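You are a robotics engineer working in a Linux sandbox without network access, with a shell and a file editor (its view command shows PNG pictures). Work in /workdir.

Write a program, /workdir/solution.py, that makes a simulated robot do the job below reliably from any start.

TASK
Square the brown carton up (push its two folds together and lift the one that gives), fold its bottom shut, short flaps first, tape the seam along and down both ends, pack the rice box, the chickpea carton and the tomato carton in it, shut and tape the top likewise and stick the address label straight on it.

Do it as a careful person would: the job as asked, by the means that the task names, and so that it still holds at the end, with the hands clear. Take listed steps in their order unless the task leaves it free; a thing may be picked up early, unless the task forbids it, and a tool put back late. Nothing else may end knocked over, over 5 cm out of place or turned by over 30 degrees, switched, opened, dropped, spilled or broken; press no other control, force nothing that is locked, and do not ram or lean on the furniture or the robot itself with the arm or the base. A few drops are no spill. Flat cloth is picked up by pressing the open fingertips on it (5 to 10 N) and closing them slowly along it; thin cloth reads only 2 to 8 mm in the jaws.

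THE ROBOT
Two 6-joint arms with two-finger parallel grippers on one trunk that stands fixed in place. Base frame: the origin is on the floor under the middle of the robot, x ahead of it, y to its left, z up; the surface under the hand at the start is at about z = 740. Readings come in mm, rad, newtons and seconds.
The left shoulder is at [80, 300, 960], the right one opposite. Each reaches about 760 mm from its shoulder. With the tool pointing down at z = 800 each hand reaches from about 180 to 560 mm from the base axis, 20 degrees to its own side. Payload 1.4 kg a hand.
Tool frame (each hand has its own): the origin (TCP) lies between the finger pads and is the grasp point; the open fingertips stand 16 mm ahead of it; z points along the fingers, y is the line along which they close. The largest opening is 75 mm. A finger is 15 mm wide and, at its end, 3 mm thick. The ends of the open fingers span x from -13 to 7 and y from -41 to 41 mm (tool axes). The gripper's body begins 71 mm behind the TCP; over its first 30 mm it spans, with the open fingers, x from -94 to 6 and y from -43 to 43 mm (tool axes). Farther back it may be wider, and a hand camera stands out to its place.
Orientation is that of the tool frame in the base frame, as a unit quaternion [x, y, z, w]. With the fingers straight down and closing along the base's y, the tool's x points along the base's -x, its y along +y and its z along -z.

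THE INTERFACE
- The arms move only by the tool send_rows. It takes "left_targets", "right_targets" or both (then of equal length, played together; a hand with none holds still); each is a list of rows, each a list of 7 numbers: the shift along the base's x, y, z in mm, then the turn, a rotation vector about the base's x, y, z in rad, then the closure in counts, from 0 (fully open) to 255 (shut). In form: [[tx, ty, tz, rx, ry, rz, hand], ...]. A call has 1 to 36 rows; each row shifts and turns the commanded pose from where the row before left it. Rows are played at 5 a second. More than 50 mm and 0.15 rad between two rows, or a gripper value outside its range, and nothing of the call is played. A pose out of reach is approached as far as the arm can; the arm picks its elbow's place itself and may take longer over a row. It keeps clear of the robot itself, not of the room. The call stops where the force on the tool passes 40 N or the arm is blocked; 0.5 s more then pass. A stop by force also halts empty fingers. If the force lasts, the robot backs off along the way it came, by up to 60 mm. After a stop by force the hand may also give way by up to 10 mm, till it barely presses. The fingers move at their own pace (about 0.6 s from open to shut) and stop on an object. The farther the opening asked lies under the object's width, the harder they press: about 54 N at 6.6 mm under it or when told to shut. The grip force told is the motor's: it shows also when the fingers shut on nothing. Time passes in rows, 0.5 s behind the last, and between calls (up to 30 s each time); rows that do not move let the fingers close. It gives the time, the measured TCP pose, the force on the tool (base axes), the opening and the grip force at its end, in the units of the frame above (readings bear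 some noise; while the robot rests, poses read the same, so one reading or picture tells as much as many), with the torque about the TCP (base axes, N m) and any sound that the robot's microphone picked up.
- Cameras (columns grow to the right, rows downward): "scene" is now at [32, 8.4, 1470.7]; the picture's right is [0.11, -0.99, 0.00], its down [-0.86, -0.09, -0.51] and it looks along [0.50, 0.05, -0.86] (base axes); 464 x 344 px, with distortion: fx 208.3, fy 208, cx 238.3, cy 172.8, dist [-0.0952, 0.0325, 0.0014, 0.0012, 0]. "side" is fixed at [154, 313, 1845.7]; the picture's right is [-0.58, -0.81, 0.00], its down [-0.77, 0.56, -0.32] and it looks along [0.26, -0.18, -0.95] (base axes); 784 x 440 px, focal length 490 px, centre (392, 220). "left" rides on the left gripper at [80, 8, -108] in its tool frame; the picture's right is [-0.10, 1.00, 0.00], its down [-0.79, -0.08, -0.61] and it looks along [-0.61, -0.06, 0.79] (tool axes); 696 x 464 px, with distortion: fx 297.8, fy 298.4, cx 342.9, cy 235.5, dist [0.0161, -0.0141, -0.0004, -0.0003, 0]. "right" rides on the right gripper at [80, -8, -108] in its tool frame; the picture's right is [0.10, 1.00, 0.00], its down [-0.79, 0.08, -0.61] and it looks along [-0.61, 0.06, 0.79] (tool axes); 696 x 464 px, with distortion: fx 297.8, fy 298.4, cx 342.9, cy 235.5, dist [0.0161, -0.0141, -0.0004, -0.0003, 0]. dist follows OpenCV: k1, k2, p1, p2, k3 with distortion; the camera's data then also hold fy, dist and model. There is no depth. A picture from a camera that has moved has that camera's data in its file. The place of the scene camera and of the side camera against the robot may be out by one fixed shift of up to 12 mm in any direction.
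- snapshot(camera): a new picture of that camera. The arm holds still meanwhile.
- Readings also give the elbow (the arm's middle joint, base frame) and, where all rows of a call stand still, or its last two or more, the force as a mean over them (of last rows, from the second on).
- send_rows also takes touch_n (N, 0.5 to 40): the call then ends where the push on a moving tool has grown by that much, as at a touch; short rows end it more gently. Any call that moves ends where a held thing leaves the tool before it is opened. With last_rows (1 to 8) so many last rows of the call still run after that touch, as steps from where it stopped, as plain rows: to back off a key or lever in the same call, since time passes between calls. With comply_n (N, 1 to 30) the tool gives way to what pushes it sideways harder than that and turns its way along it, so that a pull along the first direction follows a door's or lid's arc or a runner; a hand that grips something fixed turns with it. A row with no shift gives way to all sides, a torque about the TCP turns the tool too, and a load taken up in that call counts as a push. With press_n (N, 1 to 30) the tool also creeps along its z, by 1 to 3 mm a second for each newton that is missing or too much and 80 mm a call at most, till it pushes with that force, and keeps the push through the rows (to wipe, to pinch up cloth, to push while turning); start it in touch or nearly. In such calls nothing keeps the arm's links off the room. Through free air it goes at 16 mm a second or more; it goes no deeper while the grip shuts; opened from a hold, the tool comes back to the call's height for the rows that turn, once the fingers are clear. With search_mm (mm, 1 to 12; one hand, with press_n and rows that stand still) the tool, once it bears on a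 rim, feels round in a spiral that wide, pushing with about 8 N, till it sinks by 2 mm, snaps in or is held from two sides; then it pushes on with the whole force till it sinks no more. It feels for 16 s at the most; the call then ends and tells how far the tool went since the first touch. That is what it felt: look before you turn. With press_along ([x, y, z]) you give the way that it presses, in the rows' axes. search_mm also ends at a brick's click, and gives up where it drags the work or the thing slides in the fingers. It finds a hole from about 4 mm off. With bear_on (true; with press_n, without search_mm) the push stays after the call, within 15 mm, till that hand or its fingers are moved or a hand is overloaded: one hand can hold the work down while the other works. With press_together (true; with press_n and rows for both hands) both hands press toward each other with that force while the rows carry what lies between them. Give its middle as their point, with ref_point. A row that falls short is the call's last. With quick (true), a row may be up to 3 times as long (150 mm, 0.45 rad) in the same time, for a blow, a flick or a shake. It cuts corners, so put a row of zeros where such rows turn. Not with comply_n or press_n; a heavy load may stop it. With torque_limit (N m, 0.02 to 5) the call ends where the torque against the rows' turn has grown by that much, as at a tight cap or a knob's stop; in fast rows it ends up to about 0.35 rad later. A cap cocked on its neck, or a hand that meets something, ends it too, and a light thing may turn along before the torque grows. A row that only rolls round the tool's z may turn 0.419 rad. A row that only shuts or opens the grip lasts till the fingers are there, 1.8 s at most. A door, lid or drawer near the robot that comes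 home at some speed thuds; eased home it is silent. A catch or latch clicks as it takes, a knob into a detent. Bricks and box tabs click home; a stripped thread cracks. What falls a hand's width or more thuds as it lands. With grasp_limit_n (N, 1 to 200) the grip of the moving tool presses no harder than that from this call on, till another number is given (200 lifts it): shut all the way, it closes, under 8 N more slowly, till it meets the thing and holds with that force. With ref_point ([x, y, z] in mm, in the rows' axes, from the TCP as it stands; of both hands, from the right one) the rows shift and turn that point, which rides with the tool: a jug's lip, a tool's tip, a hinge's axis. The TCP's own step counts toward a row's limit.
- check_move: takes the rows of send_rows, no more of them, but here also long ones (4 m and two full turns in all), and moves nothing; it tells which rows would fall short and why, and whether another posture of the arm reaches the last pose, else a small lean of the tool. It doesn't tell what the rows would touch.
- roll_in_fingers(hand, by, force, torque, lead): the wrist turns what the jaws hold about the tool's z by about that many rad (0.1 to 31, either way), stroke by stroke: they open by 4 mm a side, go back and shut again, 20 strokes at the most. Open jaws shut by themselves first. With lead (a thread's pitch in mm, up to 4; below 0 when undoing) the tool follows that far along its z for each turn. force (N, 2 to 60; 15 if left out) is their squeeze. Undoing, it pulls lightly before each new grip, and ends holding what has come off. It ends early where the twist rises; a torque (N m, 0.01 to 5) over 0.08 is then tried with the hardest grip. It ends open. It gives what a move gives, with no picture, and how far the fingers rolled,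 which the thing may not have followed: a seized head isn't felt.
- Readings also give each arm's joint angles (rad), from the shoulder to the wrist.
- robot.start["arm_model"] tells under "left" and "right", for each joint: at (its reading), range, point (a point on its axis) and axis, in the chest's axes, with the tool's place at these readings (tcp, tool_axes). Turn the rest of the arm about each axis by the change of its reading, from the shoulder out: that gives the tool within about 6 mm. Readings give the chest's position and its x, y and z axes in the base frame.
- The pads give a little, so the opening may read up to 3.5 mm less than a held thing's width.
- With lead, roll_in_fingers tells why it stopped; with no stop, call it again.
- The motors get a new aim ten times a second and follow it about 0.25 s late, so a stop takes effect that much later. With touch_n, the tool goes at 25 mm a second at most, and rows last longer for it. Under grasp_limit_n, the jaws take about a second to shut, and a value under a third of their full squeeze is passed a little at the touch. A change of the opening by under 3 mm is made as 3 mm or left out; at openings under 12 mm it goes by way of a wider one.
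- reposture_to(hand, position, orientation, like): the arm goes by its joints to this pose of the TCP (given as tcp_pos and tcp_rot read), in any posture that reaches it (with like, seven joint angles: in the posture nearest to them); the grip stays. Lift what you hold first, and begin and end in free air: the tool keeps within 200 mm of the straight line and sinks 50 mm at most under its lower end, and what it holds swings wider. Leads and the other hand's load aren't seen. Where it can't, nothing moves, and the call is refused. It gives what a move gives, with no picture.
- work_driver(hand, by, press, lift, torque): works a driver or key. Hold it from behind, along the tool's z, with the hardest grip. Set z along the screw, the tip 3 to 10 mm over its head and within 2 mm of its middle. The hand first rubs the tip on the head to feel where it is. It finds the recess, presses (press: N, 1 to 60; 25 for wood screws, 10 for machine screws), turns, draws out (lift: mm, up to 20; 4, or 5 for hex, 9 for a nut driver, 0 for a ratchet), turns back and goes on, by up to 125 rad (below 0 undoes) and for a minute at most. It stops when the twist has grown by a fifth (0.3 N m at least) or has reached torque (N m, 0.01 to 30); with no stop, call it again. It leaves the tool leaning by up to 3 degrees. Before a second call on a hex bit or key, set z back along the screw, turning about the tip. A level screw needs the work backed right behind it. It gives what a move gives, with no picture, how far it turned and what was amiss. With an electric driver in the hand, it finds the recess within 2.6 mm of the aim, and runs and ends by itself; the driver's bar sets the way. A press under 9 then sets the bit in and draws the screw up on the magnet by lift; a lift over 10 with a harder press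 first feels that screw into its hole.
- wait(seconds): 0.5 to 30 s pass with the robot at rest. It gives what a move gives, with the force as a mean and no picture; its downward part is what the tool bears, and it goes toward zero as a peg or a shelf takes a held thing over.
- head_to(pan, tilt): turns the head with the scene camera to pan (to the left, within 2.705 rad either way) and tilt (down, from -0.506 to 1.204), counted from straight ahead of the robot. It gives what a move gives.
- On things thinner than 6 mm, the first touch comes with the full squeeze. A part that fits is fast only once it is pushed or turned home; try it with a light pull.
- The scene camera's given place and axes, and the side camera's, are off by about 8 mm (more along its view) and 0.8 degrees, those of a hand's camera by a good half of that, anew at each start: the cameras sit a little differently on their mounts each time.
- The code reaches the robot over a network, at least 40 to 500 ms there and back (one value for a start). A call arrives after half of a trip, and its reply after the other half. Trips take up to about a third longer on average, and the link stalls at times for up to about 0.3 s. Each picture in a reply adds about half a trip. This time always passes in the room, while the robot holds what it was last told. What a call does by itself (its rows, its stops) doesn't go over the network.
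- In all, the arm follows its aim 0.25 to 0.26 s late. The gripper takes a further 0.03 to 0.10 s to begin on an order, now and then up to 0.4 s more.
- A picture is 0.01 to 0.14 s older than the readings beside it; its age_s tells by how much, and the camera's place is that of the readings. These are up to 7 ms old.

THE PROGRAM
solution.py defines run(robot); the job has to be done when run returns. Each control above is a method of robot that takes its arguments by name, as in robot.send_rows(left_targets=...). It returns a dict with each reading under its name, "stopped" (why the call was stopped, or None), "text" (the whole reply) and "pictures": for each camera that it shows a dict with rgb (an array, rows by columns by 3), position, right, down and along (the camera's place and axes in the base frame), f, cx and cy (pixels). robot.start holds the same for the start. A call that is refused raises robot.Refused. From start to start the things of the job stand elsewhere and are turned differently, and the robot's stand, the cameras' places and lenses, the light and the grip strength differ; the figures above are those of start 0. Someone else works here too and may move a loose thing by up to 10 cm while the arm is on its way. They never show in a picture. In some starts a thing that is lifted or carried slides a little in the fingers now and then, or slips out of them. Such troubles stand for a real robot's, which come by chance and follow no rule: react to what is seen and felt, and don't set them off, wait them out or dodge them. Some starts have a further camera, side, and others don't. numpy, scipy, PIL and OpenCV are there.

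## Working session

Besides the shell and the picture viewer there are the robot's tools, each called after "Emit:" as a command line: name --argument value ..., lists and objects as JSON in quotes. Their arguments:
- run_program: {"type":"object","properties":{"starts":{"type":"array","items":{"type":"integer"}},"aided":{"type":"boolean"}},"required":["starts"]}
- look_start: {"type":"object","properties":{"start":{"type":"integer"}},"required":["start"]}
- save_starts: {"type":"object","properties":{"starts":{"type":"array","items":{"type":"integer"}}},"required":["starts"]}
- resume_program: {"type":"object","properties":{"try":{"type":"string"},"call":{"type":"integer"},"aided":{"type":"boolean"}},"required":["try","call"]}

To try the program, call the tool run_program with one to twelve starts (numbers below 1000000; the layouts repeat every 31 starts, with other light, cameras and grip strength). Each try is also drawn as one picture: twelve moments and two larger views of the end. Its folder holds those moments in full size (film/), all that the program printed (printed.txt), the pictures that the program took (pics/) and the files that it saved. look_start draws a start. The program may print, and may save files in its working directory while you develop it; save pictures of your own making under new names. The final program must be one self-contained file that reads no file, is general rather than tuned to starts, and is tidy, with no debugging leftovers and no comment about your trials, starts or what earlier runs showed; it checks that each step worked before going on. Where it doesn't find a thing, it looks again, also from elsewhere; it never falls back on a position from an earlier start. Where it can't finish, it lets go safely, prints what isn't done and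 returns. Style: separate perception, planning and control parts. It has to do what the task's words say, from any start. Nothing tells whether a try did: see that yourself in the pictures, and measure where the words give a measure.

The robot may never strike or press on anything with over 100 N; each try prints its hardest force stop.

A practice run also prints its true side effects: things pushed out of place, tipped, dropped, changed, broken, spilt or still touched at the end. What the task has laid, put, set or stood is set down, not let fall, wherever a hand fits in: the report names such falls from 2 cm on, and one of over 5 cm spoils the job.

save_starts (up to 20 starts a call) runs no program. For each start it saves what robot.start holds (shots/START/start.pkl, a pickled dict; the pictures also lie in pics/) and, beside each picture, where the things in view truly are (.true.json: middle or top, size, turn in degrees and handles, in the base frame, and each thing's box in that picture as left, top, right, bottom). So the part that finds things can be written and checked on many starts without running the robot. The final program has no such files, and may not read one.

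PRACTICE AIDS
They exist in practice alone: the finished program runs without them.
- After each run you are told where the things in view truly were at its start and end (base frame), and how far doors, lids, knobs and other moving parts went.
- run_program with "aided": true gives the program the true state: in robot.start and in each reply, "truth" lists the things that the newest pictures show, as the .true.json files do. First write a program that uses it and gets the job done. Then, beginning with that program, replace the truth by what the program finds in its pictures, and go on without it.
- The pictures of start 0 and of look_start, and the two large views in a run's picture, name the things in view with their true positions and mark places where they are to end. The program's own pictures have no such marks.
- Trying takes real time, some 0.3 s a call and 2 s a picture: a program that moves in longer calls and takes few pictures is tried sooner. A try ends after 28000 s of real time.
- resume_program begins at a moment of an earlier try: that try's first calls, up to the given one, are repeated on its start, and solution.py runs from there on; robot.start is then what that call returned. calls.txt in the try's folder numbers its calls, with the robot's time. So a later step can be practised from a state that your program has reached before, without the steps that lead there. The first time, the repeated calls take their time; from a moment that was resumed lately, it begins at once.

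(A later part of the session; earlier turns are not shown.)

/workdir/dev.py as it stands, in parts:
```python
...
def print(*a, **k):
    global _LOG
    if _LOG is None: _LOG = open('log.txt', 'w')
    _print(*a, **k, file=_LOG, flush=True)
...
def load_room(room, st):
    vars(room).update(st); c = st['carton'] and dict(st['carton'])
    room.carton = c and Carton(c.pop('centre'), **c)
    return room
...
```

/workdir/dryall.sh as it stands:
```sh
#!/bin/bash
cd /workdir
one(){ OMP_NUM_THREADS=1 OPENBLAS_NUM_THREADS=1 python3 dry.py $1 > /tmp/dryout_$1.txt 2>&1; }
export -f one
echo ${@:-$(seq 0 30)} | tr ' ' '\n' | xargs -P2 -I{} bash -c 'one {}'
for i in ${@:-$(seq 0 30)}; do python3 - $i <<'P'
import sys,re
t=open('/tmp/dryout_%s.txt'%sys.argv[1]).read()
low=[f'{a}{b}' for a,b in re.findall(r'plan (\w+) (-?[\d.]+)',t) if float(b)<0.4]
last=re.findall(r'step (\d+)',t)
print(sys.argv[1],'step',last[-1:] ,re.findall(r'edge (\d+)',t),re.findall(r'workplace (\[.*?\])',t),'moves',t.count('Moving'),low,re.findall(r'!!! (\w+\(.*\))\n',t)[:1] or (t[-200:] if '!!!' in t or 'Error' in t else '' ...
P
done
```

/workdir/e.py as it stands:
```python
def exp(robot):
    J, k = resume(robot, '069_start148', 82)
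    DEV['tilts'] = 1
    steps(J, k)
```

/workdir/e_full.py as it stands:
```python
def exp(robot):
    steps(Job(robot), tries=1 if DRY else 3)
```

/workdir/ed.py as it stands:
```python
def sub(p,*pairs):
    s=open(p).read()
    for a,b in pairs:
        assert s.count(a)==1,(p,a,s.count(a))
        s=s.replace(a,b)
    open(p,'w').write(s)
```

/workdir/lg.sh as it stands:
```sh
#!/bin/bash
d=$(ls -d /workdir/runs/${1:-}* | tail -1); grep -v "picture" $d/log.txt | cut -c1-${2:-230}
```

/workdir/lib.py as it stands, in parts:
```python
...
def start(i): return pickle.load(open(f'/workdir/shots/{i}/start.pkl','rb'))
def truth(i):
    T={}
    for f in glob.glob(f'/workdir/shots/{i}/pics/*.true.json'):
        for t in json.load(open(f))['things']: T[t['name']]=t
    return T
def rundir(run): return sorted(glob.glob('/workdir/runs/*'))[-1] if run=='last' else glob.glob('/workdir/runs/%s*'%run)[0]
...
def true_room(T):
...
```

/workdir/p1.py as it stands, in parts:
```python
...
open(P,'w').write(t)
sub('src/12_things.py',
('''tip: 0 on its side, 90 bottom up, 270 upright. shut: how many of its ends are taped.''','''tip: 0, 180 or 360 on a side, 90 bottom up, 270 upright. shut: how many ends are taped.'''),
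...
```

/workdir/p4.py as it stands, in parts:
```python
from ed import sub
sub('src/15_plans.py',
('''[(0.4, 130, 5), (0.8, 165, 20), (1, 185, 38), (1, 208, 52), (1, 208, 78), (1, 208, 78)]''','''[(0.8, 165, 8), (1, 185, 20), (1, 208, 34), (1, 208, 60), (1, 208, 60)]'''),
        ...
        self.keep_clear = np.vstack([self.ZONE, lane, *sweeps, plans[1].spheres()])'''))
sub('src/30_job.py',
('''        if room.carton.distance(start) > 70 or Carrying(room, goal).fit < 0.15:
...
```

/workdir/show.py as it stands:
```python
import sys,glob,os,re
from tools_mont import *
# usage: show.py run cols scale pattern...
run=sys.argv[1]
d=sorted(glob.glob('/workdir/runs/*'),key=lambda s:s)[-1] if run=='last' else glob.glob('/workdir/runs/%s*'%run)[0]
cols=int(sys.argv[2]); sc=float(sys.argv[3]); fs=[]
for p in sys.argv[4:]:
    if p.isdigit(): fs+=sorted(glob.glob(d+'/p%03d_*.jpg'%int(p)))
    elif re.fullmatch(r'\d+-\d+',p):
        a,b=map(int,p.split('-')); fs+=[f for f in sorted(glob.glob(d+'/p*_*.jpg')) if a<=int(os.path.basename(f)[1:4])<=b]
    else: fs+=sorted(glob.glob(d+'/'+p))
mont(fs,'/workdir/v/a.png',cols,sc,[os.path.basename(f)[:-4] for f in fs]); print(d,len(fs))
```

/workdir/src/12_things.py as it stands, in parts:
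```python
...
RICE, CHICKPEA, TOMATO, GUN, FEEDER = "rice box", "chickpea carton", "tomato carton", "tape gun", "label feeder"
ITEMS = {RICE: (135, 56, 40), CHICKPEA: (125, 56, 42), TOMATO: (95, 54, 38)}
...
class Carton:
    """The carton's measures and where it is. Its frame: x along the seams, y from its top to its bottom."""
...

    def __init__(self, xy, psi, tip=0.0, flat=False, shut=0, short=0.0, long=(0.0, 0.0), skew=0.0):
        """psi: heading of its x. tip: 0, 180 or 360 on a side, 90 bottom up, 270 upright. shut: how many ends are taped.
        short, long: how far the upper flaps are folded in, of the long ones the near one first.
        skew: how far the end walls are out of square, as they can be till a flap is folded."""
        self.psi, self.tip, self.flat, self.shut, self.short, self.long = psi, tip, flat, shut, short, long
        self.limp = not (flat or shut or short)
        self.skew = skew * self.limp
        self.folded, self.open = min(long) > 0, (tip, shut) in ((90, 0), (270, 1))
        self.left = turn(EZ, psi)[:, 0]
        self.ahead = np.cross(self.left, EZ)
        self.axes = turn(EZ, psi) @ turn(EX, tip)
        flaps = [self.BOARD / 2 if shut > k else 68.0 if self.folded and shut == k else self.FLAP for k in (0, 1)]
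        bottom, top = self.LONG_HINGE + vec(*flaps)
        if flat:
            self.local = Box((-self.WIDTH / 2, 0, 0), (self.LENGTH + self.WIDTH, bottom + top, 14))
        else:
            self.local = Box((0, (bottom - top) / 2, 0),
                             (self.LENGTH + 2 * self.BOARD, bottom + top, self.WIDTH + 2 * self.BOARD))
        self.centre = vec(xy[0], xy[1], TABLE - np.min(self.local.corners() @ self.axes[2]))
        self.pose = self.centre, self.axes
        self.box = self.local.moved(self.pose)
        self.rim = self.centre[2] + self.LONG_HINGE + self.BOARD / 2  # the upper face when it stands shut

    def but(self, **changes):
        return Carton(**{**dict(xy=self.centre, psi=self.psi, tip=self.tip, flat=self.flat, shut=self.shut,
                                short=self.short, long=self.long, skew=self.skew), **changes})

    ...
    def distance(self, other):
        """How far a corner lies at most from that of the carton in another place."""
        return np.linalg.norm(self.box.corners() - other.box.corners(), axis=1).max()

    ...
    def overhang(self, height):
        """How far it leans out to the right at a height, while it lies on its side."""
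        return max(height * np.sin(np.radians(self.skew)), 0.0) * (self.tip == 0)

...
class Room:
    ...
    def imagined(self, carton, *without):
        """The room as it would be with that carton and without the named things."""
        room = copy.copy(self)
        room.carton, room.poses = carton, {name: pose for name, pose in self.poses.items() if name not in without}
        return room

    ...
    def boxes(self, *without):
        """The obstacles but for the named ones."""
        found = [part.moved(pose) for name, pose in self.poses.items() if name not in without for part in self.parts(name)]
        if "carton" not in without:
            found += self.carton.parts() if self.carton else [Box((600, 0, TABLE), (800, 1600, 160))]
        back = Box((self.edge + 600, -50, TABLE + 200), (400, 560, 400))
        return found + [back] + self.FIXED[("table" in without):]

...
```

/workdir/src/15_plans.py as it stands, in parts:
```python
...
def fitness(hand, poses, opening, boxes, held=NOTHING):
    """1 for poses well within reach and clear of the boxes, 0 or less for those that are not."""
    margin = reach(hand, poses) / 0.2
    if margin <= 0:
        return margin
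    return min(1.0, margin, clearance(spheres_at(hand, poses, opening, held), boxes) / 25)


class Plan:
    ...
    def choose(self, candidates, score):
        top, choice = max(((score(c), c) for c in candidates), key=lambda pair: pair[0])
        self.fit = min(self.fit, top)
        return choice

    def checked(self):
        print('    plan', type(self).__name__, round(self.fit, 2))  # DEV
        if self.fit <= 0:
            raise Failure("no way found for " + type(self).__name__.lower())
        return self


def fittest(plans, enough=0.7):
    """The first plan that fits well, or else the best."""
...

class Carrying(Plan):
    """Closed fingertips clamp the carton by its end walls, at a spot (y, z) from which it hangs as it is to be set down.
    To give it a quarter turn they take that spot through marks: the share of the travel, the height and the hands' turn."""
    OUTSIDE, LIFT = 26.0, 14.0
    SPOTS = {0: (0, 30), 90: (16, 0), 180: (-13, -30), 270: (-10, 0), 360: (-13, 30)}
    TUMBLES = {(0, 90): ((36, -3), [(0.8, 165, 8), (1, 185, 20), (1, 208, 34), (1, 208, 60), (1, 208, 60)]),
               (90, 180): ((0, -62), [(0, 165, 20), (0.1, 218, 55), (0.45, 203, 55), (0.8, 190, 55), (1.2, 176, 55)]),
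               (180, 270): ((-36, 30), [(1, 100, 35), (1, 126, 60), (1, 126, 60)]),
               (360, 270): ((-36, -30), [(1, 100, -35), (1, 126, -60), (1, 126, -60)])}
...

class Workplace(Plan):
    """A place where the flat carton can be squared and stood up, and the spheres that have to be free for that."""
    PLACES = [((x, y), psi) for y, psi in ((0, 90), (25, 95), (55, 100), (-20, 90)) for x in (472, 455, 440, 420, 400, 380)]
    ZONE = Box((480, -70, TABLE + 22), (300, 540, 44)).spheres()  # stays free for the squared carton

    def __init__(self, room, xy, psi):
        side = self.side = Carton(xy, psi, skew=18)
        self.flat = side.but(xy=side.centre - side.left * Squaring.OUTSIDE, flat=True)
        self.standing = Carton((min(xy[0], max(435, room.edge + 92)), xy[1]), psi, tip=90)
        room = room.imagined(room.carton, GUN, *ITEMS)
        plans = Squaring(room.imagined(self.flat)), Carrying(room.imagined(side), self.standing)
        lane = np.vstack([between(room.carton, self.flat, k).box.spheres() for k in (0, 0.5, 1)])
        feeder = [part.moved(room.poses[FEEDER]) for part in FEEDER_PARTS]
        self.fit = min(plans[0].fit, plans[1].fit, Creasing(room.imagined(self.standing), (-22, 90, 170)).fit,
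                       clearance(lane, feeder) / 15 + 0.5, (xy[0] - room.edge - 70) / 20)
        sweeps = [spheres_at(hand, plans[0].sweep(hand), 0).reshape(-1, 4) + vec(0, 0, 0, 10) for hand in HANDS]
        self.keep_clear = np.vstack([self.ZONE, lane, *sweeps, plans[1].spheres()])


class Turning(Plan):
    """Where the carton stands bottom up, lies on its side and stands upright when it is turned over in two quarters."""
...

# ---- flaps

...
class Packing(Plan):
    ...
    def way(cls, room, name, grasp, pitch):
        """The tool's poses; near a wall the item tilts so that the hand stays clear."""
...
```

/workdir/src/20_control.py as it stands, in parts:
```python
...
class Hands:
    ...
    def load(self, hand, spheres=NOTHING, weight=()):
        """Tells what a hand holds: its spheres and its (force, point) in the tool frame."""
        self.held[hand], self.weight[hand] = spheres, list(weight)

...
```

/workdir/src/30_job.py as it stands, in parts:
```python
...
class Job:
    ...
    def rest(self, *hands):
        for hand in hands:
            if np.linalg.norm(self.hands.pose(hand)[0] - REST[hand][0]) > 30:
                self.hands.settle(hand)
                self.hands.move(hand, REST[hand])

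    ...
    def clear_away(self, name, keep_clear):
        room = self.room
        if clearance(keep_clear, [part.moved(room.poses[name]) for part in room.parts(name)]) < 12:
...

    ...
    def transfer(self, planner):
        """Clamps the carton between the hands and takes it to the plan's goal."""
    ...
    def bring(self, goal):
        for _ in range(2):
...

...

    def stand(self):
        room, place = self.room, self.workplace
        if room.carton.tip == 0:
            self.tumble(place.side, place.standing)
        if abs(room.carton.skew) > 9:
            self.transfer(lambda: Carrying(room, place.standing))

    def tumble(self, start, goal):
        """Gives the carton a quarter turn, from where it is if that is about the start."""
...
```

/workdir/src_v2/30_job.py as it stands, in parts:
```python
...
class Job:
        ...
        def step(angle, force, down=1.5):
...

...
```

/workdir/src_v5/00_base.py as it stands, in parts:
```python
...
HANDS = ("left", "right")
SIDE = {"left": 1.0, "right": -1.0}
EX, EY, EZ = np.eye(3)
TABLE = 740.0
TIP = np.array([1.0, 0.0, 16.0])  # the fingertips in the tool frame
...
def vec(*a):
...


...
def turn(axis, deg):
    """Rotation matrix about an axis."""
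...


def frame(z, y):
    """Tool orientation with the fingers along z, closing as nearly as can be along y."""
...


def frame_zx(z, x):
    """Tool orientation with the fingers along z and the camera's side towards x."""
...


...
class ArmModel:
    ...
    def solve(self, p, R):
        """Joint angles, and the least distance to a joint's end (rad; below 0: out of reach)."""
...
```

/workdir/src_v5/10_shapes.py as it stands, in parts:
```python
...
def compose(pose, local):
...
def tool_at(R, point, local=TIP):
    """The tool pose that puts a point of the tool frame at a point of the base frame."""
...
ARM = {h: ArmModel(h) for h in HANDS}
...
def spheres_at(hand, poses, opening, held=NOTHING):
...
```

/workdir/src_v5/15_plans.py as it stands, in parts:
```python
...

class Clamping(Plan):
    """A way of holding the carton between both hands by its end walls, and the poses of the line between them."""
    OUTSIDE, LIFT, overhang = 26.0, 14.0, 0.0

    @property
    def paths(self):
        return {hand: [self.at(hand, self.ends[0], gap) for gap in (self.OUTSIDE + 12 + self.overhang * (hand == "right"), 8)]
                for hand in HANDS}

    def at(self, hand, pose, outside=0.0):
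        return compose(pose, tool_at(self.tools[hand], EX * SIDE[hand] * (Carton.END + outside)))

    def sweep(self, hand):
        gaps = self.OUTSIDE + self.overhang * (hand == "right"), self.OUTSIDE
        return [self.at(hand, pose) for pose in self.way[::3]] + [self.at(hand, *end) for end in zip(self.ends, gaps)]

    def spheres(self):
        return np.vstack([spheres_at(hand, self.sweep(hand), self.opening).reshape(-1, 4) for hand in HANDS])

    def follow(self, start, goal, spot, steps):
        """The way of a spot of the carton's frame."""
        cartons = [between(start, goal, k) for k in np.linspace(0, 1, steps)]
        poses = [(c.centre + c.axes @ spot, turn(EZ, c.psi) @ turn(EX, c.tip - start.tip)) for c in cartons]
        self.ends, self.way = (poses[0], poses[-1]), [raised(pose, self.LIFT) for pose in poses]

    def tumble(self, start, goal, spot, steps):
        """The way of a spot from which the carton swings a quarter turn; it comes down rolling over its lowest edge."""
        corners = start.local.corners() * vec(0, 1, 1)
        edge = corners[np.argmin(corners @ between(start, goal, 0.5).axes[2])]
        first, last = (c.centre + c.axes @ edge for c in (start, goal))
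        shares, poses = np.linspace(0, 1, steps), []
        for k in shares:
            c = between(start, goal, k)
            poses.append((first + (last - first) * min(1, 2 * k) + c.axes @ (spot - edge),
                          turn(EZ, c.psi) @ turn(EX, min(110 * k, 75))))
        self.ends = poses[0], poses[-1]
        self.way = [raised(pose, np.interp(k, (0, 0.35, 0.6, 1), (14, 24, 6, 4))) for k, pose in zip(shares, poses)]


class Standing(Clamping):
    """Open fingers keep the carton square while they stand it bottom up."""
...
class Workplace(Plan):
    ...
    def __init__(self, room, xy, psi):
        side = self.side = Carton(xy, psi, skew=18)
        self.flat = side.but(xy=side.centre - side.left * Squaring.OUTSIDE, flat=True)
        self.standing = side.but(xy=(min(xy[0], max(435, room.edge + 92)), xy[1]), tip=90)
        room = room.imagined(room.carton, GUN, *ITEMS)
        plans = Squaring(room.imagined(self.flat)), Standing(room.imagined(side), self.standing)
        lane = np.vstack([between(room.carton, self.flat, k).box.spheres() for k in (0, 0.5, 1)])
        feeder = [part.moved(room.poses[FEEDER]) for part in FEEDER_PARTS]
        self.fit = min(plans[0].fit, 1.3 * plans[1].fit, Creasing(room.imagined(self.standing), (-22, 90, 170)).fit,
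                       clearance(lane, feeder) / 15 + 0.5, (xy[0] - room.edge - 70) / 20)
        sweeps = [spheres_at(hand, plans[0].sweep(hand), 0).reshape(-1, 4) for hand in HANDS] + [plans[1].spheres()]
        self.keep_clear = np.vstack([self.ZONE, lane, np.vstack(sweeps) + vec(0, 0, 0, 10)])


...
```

```bash
cd /workdir; ./lg.sh 072 200 | grep -v "^ *[0-9]* t" | head -70
```

```text
=== MARK 82 step 3 stand it bottom up t 149
    plan Carrying 0.52
   moved=False tip 0 [477.   19.4] 88.8 skew 15  (7596 0.74 0.98) (7596 0.74 0.98) ERR [ 4.3 30.6] 1.2 miss 29 bbf=0 btf=0 bw=106 fbf=0 lbf=0 ltf=0 lw=73 rbf=0 rtf=0 rw=73
   SLIP [244.4 230.6]
     faces 0.0 1.29 0.0 -0.01
     faces 90 1.29 -0.0 -0.02
   C=0 tip 0 [478.5  43.5] 86.0 skew 20  (7618 0.75 0.97) (6193 0.53 0.42) ERR [ 6.4 38. ] 1.6 miss 36 bbf=0 btf=0 bw=111 fbf=0 lbf=0 ltf=0 lw=68 rbf=0 rtf=0 rw=68
     faces 0.0 1.31 0.0 -0.01
     faces 90 1.31 -0.0 -0.01
   C=0 tip 0 [478.2  44. ] 86.0 skew 20  (7364 0.72 0.97) (5905 0.51 0.40)  
!!! Dropped('the carton has left the hands')
    plan Carrying 0.52
   moved=False tip 0 [478.6  43.9] 86.0 skew 20  (7603 0.75 0.98) (7603 0.75 0.98) ERR [ 6.4 38.4] 1.6 miss 36 bbf=0 btf=0 bw=111 fbf=0 lbf=0 ltf=0 lw=68 rbf=0 rtf=0 rw=68
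   SLIP [244.  227.1]
     faces 0.0 1.29 -0.0 0.0
     faces 90 1.29 0.0 0.01
   C=0 tip 0 [482.8  66.6] 85.0 skew 22  (7476 0.74 0.97) (6184 0.59 0.38) (6160 0.58 0.40) ERR [ 7.8 42.4] 1.8 miss 40 bbf=0 btf=0 bw=113 fbf=0 lbf=0 ltf=0 lw=66 rbf=0 rtf=0 rw=66
     faces 0.0 1.3 0.0 -0.01
     faces 90 1.3 0.0 0.0
   C=0 tip 0 [482.4  66.9] 84.9 skew 22  (7255 0.72 0.96) (5956 0.56 0.38) (6003 0.57 0.38) ERR [-2.8 16.4] -7.2 miss 14 lbf=0
!!! Dropped('the carton has left the hands')
    plan Carrying 1.0
   moved=False tip 0 [482.7  66.9] 84.9 skew 22  (7610 0.75 0.97) (7610 0.75 0.97) ERR [ 7.7 42.7] 1.7 miss 40 bbf=0 btf=0 bw=113 fbf=0 lbf=0 ltf=0 lw=66 rbf=0 rtf=0 rw=66
   spans [241 241 242 241]
   C=0 tip 0 [470.   11.7] 90.5 skew 14  (7765 0.75 0.95) ERR [ 3.6 25.2] -0.1 miss 24 bbf=0 btf=0 bw=106 fbf=0 ftf=0 lbf=0 ltf=0 lw=73 rbf=0 rtf=0 rw=73
    plan Carrying 0.53
   moved=False tip 0 [470.   11.6] 90.7 skew 15  (7769 0.74 0.97) (7769 0.74 0.97) ERR [ 3.5 25.6] 0.1 miss 24 bbf=0 btf=0 bw=106 fbf=0 ftf=0 lbf=0 ltf=0 lw=73 rbf=0 rtf=0 rw=73
   SLIP [244.9 233.6]
     faces 0.0 1.29 0.0 -0.01
     faces 90 1.3 -0.0 -0.02
   C=0 tip 0 [471.5  42.7] 87.8 skew 19  (7689 0.74 0.98) (6399 0.56 0.40) ERR [ 5.2 37.4] 1.5 miss 35 bbf=0 btf=0 bw=110 fbf=0 lbf=0 ltf=0 lw=69 rbf=0 rtf=0 rw=69
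     faces 0.0 1.31 0.0 -0.02
     faces 90 1.31 0.0 -0.01
   C=0 tip 0 [471.1  42.9] 87.8 skew 19  (7487 0.72 0.99) (6196 0.54 0.43)  
!!! Dropped('the carton has left the hands')
    plan Carrying 0.52
   moved=False tip 0 [471.6  42.8] 87.8 skew 19  (7671 0.74 0.98) (7671 0.74 0.98) ERR [ 5.3 37.5] 1.6 miss 35 bbf=0 btf=0 bw=110 fbf=0 lbf=0 ltf=0 lw=69 rbf=0 rtf=0 rw=69
   SLIP [244.  228.5]
     faces 0.0 1.29 0.0 -0.01
     faces 90 1.3 0.0 0.0
   C=0 tip 0 [477.   65.3] 86.0 skew 21  (7499 0.74 0.98) (6150 0.56 0.20) (6113 0.55 0.19) ERR [ 6.5 40.6] 1.7 miss 38 bbf=0 btf=0 bw=112 fbf=0 lbf=0 ltf=0 lw=67 rbf=0 rtf=0 rw=67
     faces 0.0 1.3 0.0 -0.01
     faces 90 1.31 0.0 0.01
   C=0 tip 0 [476.5  65.7] 85.9 skew 21  (7314 0.72 0.98) (5954 0.54 0.21) (5973 0.54 0.21) ERR [-2.5 16.5] -6.5 miss 13 lbf=0
!!! Dropped('the carton has left the hands')
    plan Carrying 1.0
   moved=False tip 0 [477.   65.5] 85.8 skew 21  (7630 0.75 0.99) (7630 0.75 0.99) ERR [ 6.5 40.9] 1.5 miss 38 bbf=0 btf=0 bw=112 fbf=0 lbf=0 ltf=0 lw=67 rbf=0 rtf=0 rw=67
   SLIP [241.6 237.  229. ]
   C=0 tip 0 [474.5  59.9] 89.6 skew 24  (7900 0.75 0.99) ERR [ 4.1 38.9] 0.0 miss 37 bbf=0 btf=0 bw=115 fbf=0 ftf=0 lbf=0 ltf=0 lw=64 rbf=0 rtf=0 rw=64
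   C=0 tip 0 [474.   59.7] 89.7 skew 24  (7658 0.73 0.97) ERR [-5.  16.3] -8.1 miss 14 lbf=0
!!! Dropped('the carton has left the hands')
    plan Carrying 0.52
   moved=False tip 0 [474.4  59.8] 89.7 skew 24  (7846 0.74 0.98) (7846 0.74 0.98) ERR [ 4.  45.7] 1.9 miss 43 bbf=0 btf=0 bw=115 fbf=0 lbf=0 ltf=0 lw=64 rbf=0 rtf=0 rw=64
   SLIP [244.  228.5]
     faces 0.0 1.29 0.0 -0.0
     faces 90 1.29 0.0 0.01
   C=0 tip 0 [479.1  79.3] 87.5 skew 22  (7505 0.74 0.98) (6212 0.59 0.40) (6234 0.59 0.37) ERR [ 5.8 42.8] 1.9 miss 40 bbf=0 btf=0 bw=113 fbf=0 lbf=0 ltf=0 lw=66 rbf=0 rtf=0 rw=66
     faces 0.0 1.3 0.0 -0.01
     faces 90 1.31 0.0 0.01
   C=0 tip 0 [478.6  79.5] 87.5 skew 22  (7292 0.72 0.98) (6060 0.57 0.37) (6070 0.57 0.37) ERR [-3.  16.6] -6.4 miss 14 lbf=0
!!! Dropped('the carton has left the hands')
!!!         ~~~^^^^^^^
  File "solution.py", line 2548, in exp
    steps(J, k)
    ~~~~~^^^^^^
  File "solution.py", line 2539, in steps
    mark(J, k, name); J.persist(step, tries)
                      ~~~~~~~~~^^^^^^^^^^^^^
  File "solution.py", line 1722, in persist
    return step()
```

```bash
cd /workdir; ./lg.sh 072 220 | grep -E "^ *[0-9]* t" | head -9; ./lg.sh 071 220 | grep -E "^ *[0-9]* t" | head -8; python3 - <<'E'
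from lib import *
for r in ('072','071'):
  L=pickle.load(open(rundir(r)+'/reads.pkl','rb'))
  for n,o,aim,cl in L:
    if 83<=n<=90:
        print(n,*[ (np.array(o[h+'_tcp_pos'])+Rot.from_quat(o[h+'_tcp_rot']).apply(TIP), Rot.from_quat(o[h+'_tcp_rot']).apply(EZ)*10) for h in HANDS])
E
```

```text
 83 t154.6 | l [437 194 833] e[0.3 -0.2 0.6] r[0 0 0] F[-1 0 1] o0.0 
 84 t157.7 | r [429 -194 833] e[-0.3 0.4 -1.6] r[0 0 0] F[1 0 1] o0.0 
 86 t160.0 | l [437 164 833] e[-0.  0.3 -0.7] r[0 0 0] F[0 0 0] o0.0 | r [430 -123 833] e[-0.9 -0.2 0. ] r[0 0 0] F[-1 -1 0] o0.0 
 87 t162.0 | l [442 154 832] e[0. 0. 0.] r[0 0 0] F[1 4 2] o0.0 | r [434 -114 829] e[0. 0. 0.] r[0 0 0] F[0 -4 1] o0.0 
 88 t163.4 | l [435 139 871] e[0. 0. 0.] r[0 0 0] F[-1 2 0] o0.0 | r [430 -116 868] e[0. 0. 0.] r[0 0 0] F[-1 -1 -1] o0.0 
     tilt [0, 0] h 125 turn 4 bbf=0 btf=0 bw=118 fbf=0 ftf=0 lbf=0 ltf=0 lw=61 rbf=0 rtf=0 rw=61
 90 t165.6 | l [436 214 871] e[-2.2 -2.1 1.1] r[-1 1 0] F[-1 0 1] o0.0 | r [428 -190 868] e[-1.2 3.  4.9] r[1 0 0] F[0 0 -1] o0.0 
 92 t169.9 | l [230 520 990] e[-0.4 0. -0.4] r[0 0 0] F[-1 -1 -1] o0.0 
 93 t174.3 | r [230 -520 990] e[-0.2 -0.5 -0.6] r[0 0 0] F[-1 0 -1] o0.0 
 83 t152.8 | l [476 193 868] e[-0.4 0.3 0.1] r[1 0 0] F[0 1 1] o0.0 
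 84 t155.3 | r [468 -194 868] e[-1.5 1.6 -0.9] r[0 0 0] F[1 0 -1] o0.0 
 86 t157.6 | l [475 163 868] e[0. -0.5 -1. ] r[0 0 0] F[0 0 0] o0.0 | r [469 -124 868] e[0.9 -1.3 -0. ] r[0 0 0] F[-2 0 0] o0.0 
 87 t159.6 | l [478 151 865] e[0. 0. 0.] r[0 0 0] F[0 5 1] o0.0 | r [473 -114 864] e[0. 0. 0.] r[0 0 0] F[-1 -6 1] o0.0 
 88 t161.0 | l [471 133 875] e[0. 0. 0.] r[0 0 0] F[2 4 -1] o0.0 | r [473 -133 875] e[0. 0. 0.] r[0 0 0] F[-1 -4 0] o0.0 
 89 t162.4 | l [473 131 861] e[0. 0. 0.] r[0 0 0] F[-2 5 4] o0.0 | r [474 -134 858] e[0. 0. 0.] r[0 0 0] F[-1 -6 2] o0.0 
 90 t164.4 | l [468 174 868] e[-3.3 -8.5 2.2] r[-2 1 -1] F[-1 1 0] o0.0 | r [468 -174 868] e[-4.6 10.3 4.6] r[2 1 2] F[-1 1 1] o0.0 
 92 t166.1 | l [458 181 916] e[-1.3 0.4 -0.4] r[0 0 0] F[1 0 -2] o0.0 
83 (array([444.4, 181.4, 826.1]), array([ 4.8, -7.7, -4.1])) (array([ 472.2, -148.6,  954. ]), array([ 0.7,  7.9, -6. ]))
84 (array([444.4, 181.4, 826.1]), array([ 4.8, -7.7, -4.2])) (array([ 435.9, -180.9,  824. ]), array([ 5.1,  7.6, -4.1]))
86 (array([443.4, 151.9, 824.9]), array([ 4.7, -7.8, -4.1])) (array([ 436.9, -111.5,  825.4]), array([ 5.1,  7.5, -4.2]))
87 (array([448.9, 141.7, 824. ]), array([ 5. , -7.6, -4.2])) (array([ 442.2, -102.6,  821.6]), array([ 5.3,  7.3, -4.3]))
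88 (array([441.4, 127. , 863.1]), array([ 4.6, -7.6, -4.5])) (array([ 436.6, -103.6,  860.4]), array([ 4.8,  7.5, -4.6]))
90 (array([440.7, 199.8, 864.2]), array([ 4.5, -7.7, -4.5])) (array([ 433.7, -175.4,  865.5]), array([ 4.7,  7.6, -4.5]))
83 (array([479.8, 181.3, 858.5]), array([ 3.1, -7.7, -5.6])) (array([ 472.3, -148.8,  954. ]), array([ 0.7,  7.9, -6. ]))
84 (array([480. , 181. , 858.6]), array([ 3.1, -7.7, -5.6])) (array([ 470.8, -180.6,  857.6]), array([ 3.4,  7.6, -5.6]))
86 (array([479.5, 150.3, 857.6]), array([ 3. , -7.8, -5.5])) (array([ 474.8, -113.4,  858.5]), array([ 3.4,  7.6, -5.6]))
87 (array([481.8, 139. , 855.2]), array([ 3.1, -7.6, -5.7])) (array([ 477.6, -102.7,  854.3]), array([ 3.5,  7.4, -5.8]))
88 (array([475.6, 120.8, 865.1]), array([ 3.3, -7.4, -5.9])) (array([ 477.9, -121.7,  865.3]), array([ 3.5,  7.3, -5.9]))
89 (array([477.6, 119.1, 851. ]), array([ 3.5, -7.4, -5.8])) (array([ 478.7, -122.4,  848.6]), array([ 3.5,  7.3, -5.9]))
90 (array([468.3, 152.6, 861.1]), array([ 3. , -7.9, -5.3])) (array([ 466.9, -150.8,  863.5]), array([ 2.9,  8. , -5.3]))
```

```bash
cd /workdir; ls runs/072_start148/*.jpg | head -5; python3 show.py 072 3 1.2 85-92
```

```text
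runs/072_start148/p085_scene.jpg
runs/072_start148/p089_scene.jpg
runs/072_start148/p091_scene.jpg
runs/072_start148/p094_scene.jpg
runs/072_start148/p097_scene.jpg
/workdir/runs/072_start148 3
```

View /workdir/v/a.png

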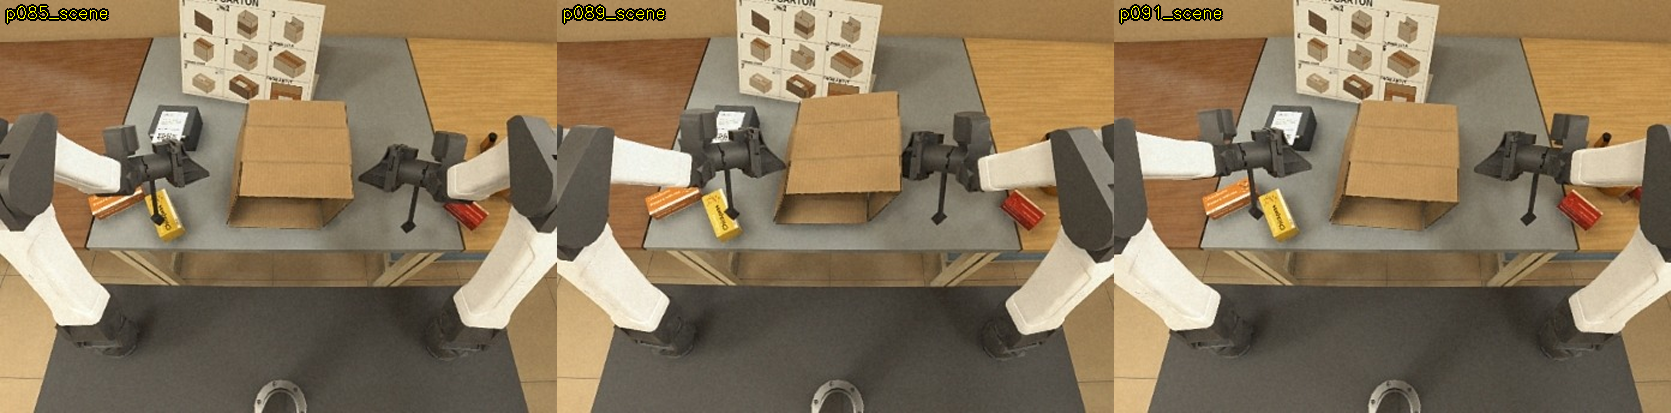

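```bash
cd /workdir; cat > p5.py <<'E'
from ed import sub
P='src/15_plans.py'; t=open(P).read()
a=t.index('class Carrying(Plan):'); b=t.index('class Workplace(Plan):')
t=t[:a]+'''class Clamping(Plan):
    """A way of holding the carton between both hands by its end walls, and the poses of the line between them."""
    OUTSIDE = 26.0

    def follow(self, start, goal, spot, marks):
        """Takes a spot (y, z) of the carton through marks: the share of the travel, the height and the hands' turn."""
        first, last = (c.centre + c.axes @ vec(0, *spot) - EZ * TABLE for c in (start, goal))

        def pose(share, height, angle):
            return (vec(*(first + (last - first) * share)[:2], TABLE + height),
                    turn(EZ, start.psi + (goal.psi - start.psi) * min(share, 1)) @ turn(EX, angle))

        marks = np.array([(0, first[2], 0), *marks, (1, last[2], marks[-1][2])])
        travel = start.distance(start.but(xy=start.centre + last - first, psi=goal.psi))
        counts = [int(np.ceil(step.max() / 14)) or 6 for step in np.abs(np.diff(marks, axis=0)) * vec(travel, 1, 2.5)]
        self.goal, self.overhang, self.ends = goal, start.overhang(150), (pose(*marks[0]), pose(*marks[-1]))
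        self.way = [pose(*mark) for a, b, n in zip(marks, marks[1:], counts) for mark in np.linspace(a, b, n + 1)[1:]][:-1]

    @property
    def paths(self):
        return {hand: [self.at(hand, self.ends[0], gap) for gap in (self.gap(hand) + 12, 8)] for hand in HANDS}

    def at(self, hand, pose, outside=0.0):
        return compose(pose, tool_at(self.tools[hand], EX * SIDE[hand] * (Carton.END + outside)))

    def gap(self, hand):
        return self.OUTSIDE + self.overhang * (hand == "right")

    def sweep(self, hand):
        return [self.at(hand, pose) for pose in self.way[::3]] + \\
               [self.at(hand, self.ends[0], self.gap(hand)), self.at(hand, self.ends[1], self.OUTSIDE)]

    def spheres(self):
        return np.vstack([spheres_at(hand, self.sweep(hand), self.opening).reshape(-1, 4) for hand in HANDS])


class Standing(Clamping):
    """Open fingers, flat on the end walls, square the limp carton and stand it bottom up if it is not so already."""
    opening, force, SPLAY = 60.0, 10.0, 14.0

    def __init__(self, room, goal):
        start, boxes, self.tools = room.carton, room.boxes("carton"), {}

        def score(choice):
            back, spot = turn(EX, choice[0] + start.tip) @ EZ, vec(0, 0, choice[1])
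            cartons = [start.but(tip=tip) for tip in range(start.tip, 91, 15)]
            self.follow(start, goal, spot[1:], [(k, (c.centre + c.axes @ spot)[2] - TABLE + 20, c.tip - start.tip)
                                                for k, c in zip(np.linspace(0, 1, len(cartons)), cartons)])
            for h in HANDS:
                self.tools[h] = frame_zx(-SIDE[h] * EX + back * np.tan(np.radians(self.SPLAY)), -back)
            return min(fitness(h, self.sweep(h), self.opening, boxes) for h in HANDS) - choice[1] / 400

        score(self.choose(itertools.product(range(85, 125, 5) if start.tip == 0 else (90,), (0, 20, 40)), score))


class Carrying(Clamping):
    """Closed fingertips carry the carton, or let it swing a quarter turn, by a spot from which it hangs as it is to rest."""
    SPOTS = {0: (0, 15), 90: (16, 0), 180: (-13, -30), 270: (-10, 0), 360: (-13, 30)}
    TUMBLES = {(90, 180): ((0, -62), [(0, 165, 20), (0.1, 218, 55), (0.45, 203, 55), (0.8, 190, 55), (1.2, 176, 55)]),
               (180, 270): ((-36, 30), [(1, 100, 35), (1, 126, 60), (1, 126, 60)]),
               (360, 270): ((-36, -30), [(1, 100, -35), (1, 126, -60), (1, 126, -60)])}

    def __init__(self, room, goal):
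        start, boxes, self.tools = room.carton, room.boxes("carton"), {}
        self.force = 6.0 if all(name in room.poses for name in ITEMS) else 10.0
        spot = self.SPOTS[start.tip]
        height = (start.centre + start.axes @ vec(0, *spot))[2] - TABLE + (2 if start.tip == 0 else 14)
        self.follow(start, goal, *self.TUMBLES.get((start.tip, goal.tip), (spot, [(0, height, 0), (1, height, 0)])))
        for hand in HANDS:
            def score(choice):
                lean, swing = choice
                self.tools[hand] = turn(EZ, swing) @ turn(EX, -lean) @ frame(-EZ - EX * SIDE[hand] * np.tan(np.radians(50)), EX)
                return fitness(hand, self.sweep(hand), 0, boxes) - abs(lean - 30) / 1000 - abs(swing) / 200

            swings = (0, -20, 20) if abs(start.psi - goal.psi) > 20 else (0,)
            score(self.choose(itertools.product(range(-20, 110, 10), swings), score))


'''+t[b:]
open(P,'w').write(t)
sub(P,('Carrying(room.imagined(side), self.standing)','Standing(room.imagined(side), self.standing)'),
('min(plans[0].fit, plans[1].fit, Creasing','min(plans[0].fit, 1.3 * plans[1].fit, Creasing'),
('''        sweeps = [spheres_at(hand, plans[0].sweep(hand), 0).reshape(-1, 4) + vec(0, 0, 0, 10) for hand in HANDS]
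        self.keep_clear = np.vstack([self.ZONE, lane, *sweeps, plans[1].spheres()])''','''        sweeps = [spheres_at(hand, plans[0].sweep(hand), 0).reshape(-1, 4) for hand in HANDS] + [plans[1].spheres()]
        self.keep_clear = np.vstack([self.ZONE, lane, np.vstack(sweeps) + vec(0, 0, 0, 10)])'''))
t=open('src/30_job.py').read()
a=t.index('    def stand(self):'); b=t.index('    # ---- flaps')
t=t[:a]+'''    def tumble(self, planner, start, goal):
        """Gives the carton a quarter turn, from where it is if that is about the start and the hands can do it there."""
        room = self.room
        if room.carton.distance(start) > 70 or planner(room.imagined(room.carton, GUN, *ITEMS), goal).fit < 0.15:
            self.bring(start)
        if planner(room, goal).fit < 0.15:
            keep_clear = np.vstack([Workplace.ZONE, planner(room.imagined(room.carton, GUN, *ITEMS), goal).spheres()])
            for name in (*ITEMS, GUN):
                self.clear_away(name, keep_clear)
        self.transfer(lambda: planner(room, goal))

    def stand(self):
        room, place = self.room, self.workplace
        if room.carton.tip == 0:
            self.tumble(Standing, place.side, place.standing)
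        for _ in range(2):
            if abs(room.carton.skew) > 7:
                if Standing(room, place.standing).fit < 0.1:
                    self.bring(place.standing)
                self.transfer(lambda: Standing(room, place.standing))

    def turn_over(self):
        room = self.room
        if room.carton.tip == 90:
            self.turning = fittest((Turning(room, xy) for xy in Turning.PLACES), 0.55).checked()
            self.tumble(Carrying, self.turning.first, self.turning.side)
        if room.carton.tip != 270:
            self.tumble(Carrying, self.turning.side.but(tip=room.carton.tip), self.turning.upright)

'''+t[b:]
open('src/30_job.py','w').write(t)
E
python3 p5.py; cat > t70.py <<'E'
from lib import *
room=true_room(truth(24)); room=room.imagined(None,GUN,*ITEMS)
g=Carton((435,0),90,tip=90)
for xy,psi in (((435,0),90),((417,-9),104),((417,-9),76),((450,20),100),((400,0),97),((470,0),90)):
    r=room.imagined(Carton(xy,psi,tip=90,skew=14)); p=Standing(r,g); print(xy,psi,round(p.fit,2),len(p.way),[round(np.degrees(ARM[h].solve(*p.at(h,p.ends[0]))[0][4])) for h in HANDS], round(Carrying(r,g).fit,2))
p=Standing(room.imagined(Carton((472,0),90,skew=17)),g); print(p.fit,len(p.way)); 
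for w in p.way: print(w[0].round(),np.degrees(ARM['left'].solve(*p.at('left',w))[0]).round())
E
python3 t70.py
```

```text
(435, 0) 90 1.0 3 [14, 166] 1.0
(417, -9) 104 -1.73 5 [20, 160] 1.0
(417, -9) 76 -1.11 6 [19, 162] 1.0
(450, 20) 100 -0.04 5 [15, 164] 1.0
(400, 0) 97 0.61 5 [15, 164] 1.0
(470, 0) 90 0.28 4 [14, 166] 1.0Traceback (most recent call last):
  File "/workdir/t70.py", line 6, in <module>
    p=Standing(room.imagined(Carton((472,0),90,skew=17)),g); print(p.fit,len(p.way));
  File "/workdir/src/15_plans.py", line 294, in __init__
    score(self.choose(itertools.product(range(85, 125, 5) if start.tip == 0 else (90,), (0, 20, 40)), score))
          ~~~~~~~~~~~^^^^^^^^^^^^^^^^^^^^^^^^^^^^^^^^^^^^^^^^^^^^^^^^^^^^^^^^^^^^^^^^^^^^^^^^^^^^^^^^^^^^^^^
  File "/workdir/src/15_plans.py", line 19, in choose
    top, choice = max(((score(c), c) for c in candidates), key=lambda pair: pair[0])
                  ~~~^^^^^^^^^^^^^^^^^^^^^^^^^^^^^^^^^^^^^^^^^^^^^^^^^^^^^^^^^^^^^^^
  File "/workdir/src/15_plans.py", line 19, in <genexpr>
    top, choice = max(((score(c), c) for c in candidates), key=lambda pair: pair[0])
                        ~~~~~^^^
  File "/workdir/src/15_plans.py", line 287, in score
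    cartons = [start.but(tip=tip) for tip in range(start.tip, 91, 15)]
                                             ~~~~~^^^^^^^^^^^^^^^^^^^
TypeError: 'float' object cannot be interpreted as an integer
```

```bash
cd /workdir; python3 - <<'E'
from ed import sub
sub('src/12_things.py',('def __init__(self, xy, psi, tip=0.0,','def __init__(self, xy, psi, tip=0,'))
sub('src/15_plans.py',('range(85, 125, 5) if start.tip == 0 else (90,)','range(85, 125, 5)'))
sub('dev.py',('''    room.carton = c and Carton(c.pop('centre'), **c)''','''    if c: c['tip'] = int(c['tip'])
    room.carton = c and Carton(c.pop('centre'), **c)'''))
E
python3 t70.py; cp e.py e_r.py; cp e_full.py e.py; ./mk.sh; ./dryall.sh 24 13 18 2 | cut -c1-260; cp e_r.py e.py; ./mk.sh
```

```text
(435, 0) 90 1.0 3 [14, 166] 1.0
(417, -9) 104 -1.52 5 [21, 161] 1.0
(417, -9) 76 -0.93 6 [18, 161] 1.0
(450, 20) 100 0.28 5 [15, 164] 1.0
(400, 0) 97 0.67 5 [15, 164] 1.0
(470, 0) 90 0.45 4 [14, 166] 1.0
0.43998212055972097 21
[472.   0. 838.] [  2.  56. 111. -44.  13. -86.]
[472.   0. 848.] [  2.  54. 112. -43.  13. -86.]
[470.   0. 859.] [  2.  51. 112. -35.  13. -86.]
[468.   0. 870.] [  2.  49. 112. -27.  13. -85.]
[466.   0. 881.] [  2.  46. 112. -18.  13. -85.]
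[464.   0. 889.] [  2.  45. 111. -10.  13. -85.]
[462.   0. 896.] [  2.  43. 110.  -2.  13. -84.]
[460.   0. 904.] [  2.  42. 109.   5.  13. -84.]
[458.   0. 909.] [  2.  42. 107.  13.  13. -84.]
[456.   0. 914.] [  2.  41. 106.  19.  14. -83.]
[454.   0. 918.] [  2.  41. 104.  26.  14. -83.]
[451.   0. 919.] [  2.  42. 103.  32.  14. -83.]
[449.   0. 921.] [  2.  42. 101.  38.  14. -83.]
[447.   0. 922.] [  2.  43. 100.  44.  14. -83.]
[445.   0. 919.] [  2.  44.  98.  49.  14. -83.]
[443.   0. 916.] [  2.  45.  97.  54.  14. -83.]
[441.   0. 914.] [  2.  47.  96.  59.  15. -83.]
[439.   0. 908.] [  2.  48.  95.  63.  15. -84.]
[437.   0. 902.] [  2.  50.  94.  67.  15. -84.]
[435.   0. 896.] [  2.  52.  93.  71.  15. -84.]
[435.   0. 886.] [  2.  54.  93.  69.  15. -84.]
24 step ['16'] ['270'] ['[472. -25.  90.]'] moves 4 []  []
13 step ['1'] ['378'] ['[472. -25.  90.]'] moves 2 [] ["Failure('no free place for the tomato carton')"] []
18 step ['16'] ['288'] ['[382.2   0.1  95. ]'] moves 4 ['Moving0.39', 'Carrying0.11', 'Carrying0.11']  ["221 {'left feeder': (2, 1)}", "222 {'left feeder': (2, 5)}", "297 {'left feeder': (2, 15)}", "299 {'left feeder': (2, 0)}"]
2 step ['16'] ['284'] ['[472. -25.  90.]'] moves 3 []  []
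```

Emit:
resume_program --try "069_start148" --call 82 --aided true

```text
start 148: the program ran to its end; ended at 1054 s after 469 calls; force stops 0; side effects: kit carton back top is still touched; kit carton front top is still touched; kit gun is still touched; picture: runs/073_start148/film.png
truly, at the start (base frame, mm): brown carton middle [442.0, 89.0, 742.0], turned -84.0 degrees; rice box middle [411.0, 440.0, 760.0], turned -60.0 degrees; brown carton inside top [397.0, 84.0, 828.0], turned -84.0 degrees; chickpea carton middle [384.0, 294.0, 761.0], turned 23.0 degrees; tomato carton middle [401.0, -453.0, 759.0], turned 43.0 degrees; address label middle [606.0, 314.0, 815.0], turned -94.0 degrees; brown carton back bottom flap middle [367.0, -90.0, 752.0], turned to 0.0 degrees (shut 90.0, open 0.0); brown carton left bottom flap middle [348.0, 114.0, 749.0], turned to 0.0 degrees (shut 90.0, open 0.0); brown carton left wall middle [438.0, 124.0, 749.0], turned to 2.0 degrees (shut 90.0, open 0.0); brown carton front bottom flap middle [348.0, 79.0, 742.0], turned to 0.0 degrees (shut 90.0, open 0.0); brown carton back wall middle [461.0, -80.0, 752.0], turned to 178.0 degrees (shut 90.0, open 0.0); brown carton left top flap middle [527.0, 134.0, 749.0], turned to 0.0 degrees (shut 90.0, open 0.0); brown carton front top flap middle [535.0, 100.0, 742.0], turned to 0.0 degrees (shut 90.0, open 0.0); brown carton back top flap middle [554.0, -69.0, 752.0], turned to 0.0 degrees (shut 90.0, open 0.0); label feeder middle [632.0, 312.0, 777.0], turned -94.0 degrees; red tape gun middle [542.0, -264.0, 769.0], turned -5.0 degrees
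truly, at the end (base frame, mm): brown carton middle [544.0, -106.0, 792.0], turned -86.0 degrees; rice box middle [507.0, -142.0, 767.0], turned -85.0 degrees; brown carton inside top [457.0, -113.0, 748.0], turned -86.0 degrees; chickpea carton middle [424.0, -156.0, 768.0], turned -85.0 degrees; tomato carton middle [465.0, -147.0, 807.0], turned 93.0 degrees; address label middle [606.0, 314.0, 815.0], turned -94.0 degrees; brown carton left top flap middle [453.0, -37.0, 836.0], turned to 94.3 degrees (shut 90.0, open 0.0); brown carton front top flap middle [501.0, -109.0, 847.0], turned to 85.2 degrees (shut 90.0, open 0.0); red tape gun middle [462.0, -354.0, 1054.0], turned 104.0 degrees; brown carton back top flap middle [414.0, -122.0, 843.0], turned to 90.3 degrees (shut 90.0, open 0.0); brown carton left wall middle [448.0, 6.0, 792.0], turned to 87.7 degrees (shut 90.0, open 0.0); brown carton left bottom flap middle [453.0, -37.0, 745.0], turned to 89.8 degrees (shut 90.0, open 0.0); brown carton back wall middle [371.0, -125.0, 792.0], turned to 92.3 degrees (shut 90.0, open 0.0); brown carton front bottom flap middle [500.0, -109.0, 742.0], turned to 90.0 degrees (shut 90.0, open 0.0); brown carton right top flap middle [461.0, -195.0, 839.0], turned to 90.0 degrees (shut 90.0, open 0.0); brown carton back bottom flap middle [414.0, -122.0, 742.0], turned to 90.0 degrees (shut 90.0, open 0.0)
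truly, parts that move: brown carton back bottom flap turns from 90 (shut) to 0 (open) degrees: 0 at the start, -1.5 to 90.4 on the way, 90 at the end; brown carton left bottom flap turns from 90 (shut) to 0 (open) degrees: 0 at the start, 0 to 172 on the way, 89.8 at the end; brown carton left wall turns from 90 (shut) to 0 (open) degrees: 2 at the start, 2 to 89.7 on the way, 87.7 at the end; brown carton front bottom flap turns from 90 (shut) to 0 (open) degrees: 0 at the start, -1.8 to 90.4 on the way, 90 at the end; brown carton back wall turns from 90 (shut) to 0 (open) degrees: 178 at the start, 90.3 to 178 on the way, 92.3 at the end; brown carton left top flap turns from 90 (shut) to 0 (open) degrees: 0 at the start, -70.4 to 172 on the way, 94.3 at the end; brown carton front top flap turns from 90 (shut) to 0 (open) degrees: 0 at the start, -0.4 to 90.3 on the way, 85.2 at the end; brown carton back top flap turns from 90 (shut) to 0 (open) degrees: 0 at the start, -2.5 to 90.3 on the way, 90.3 at the end
```

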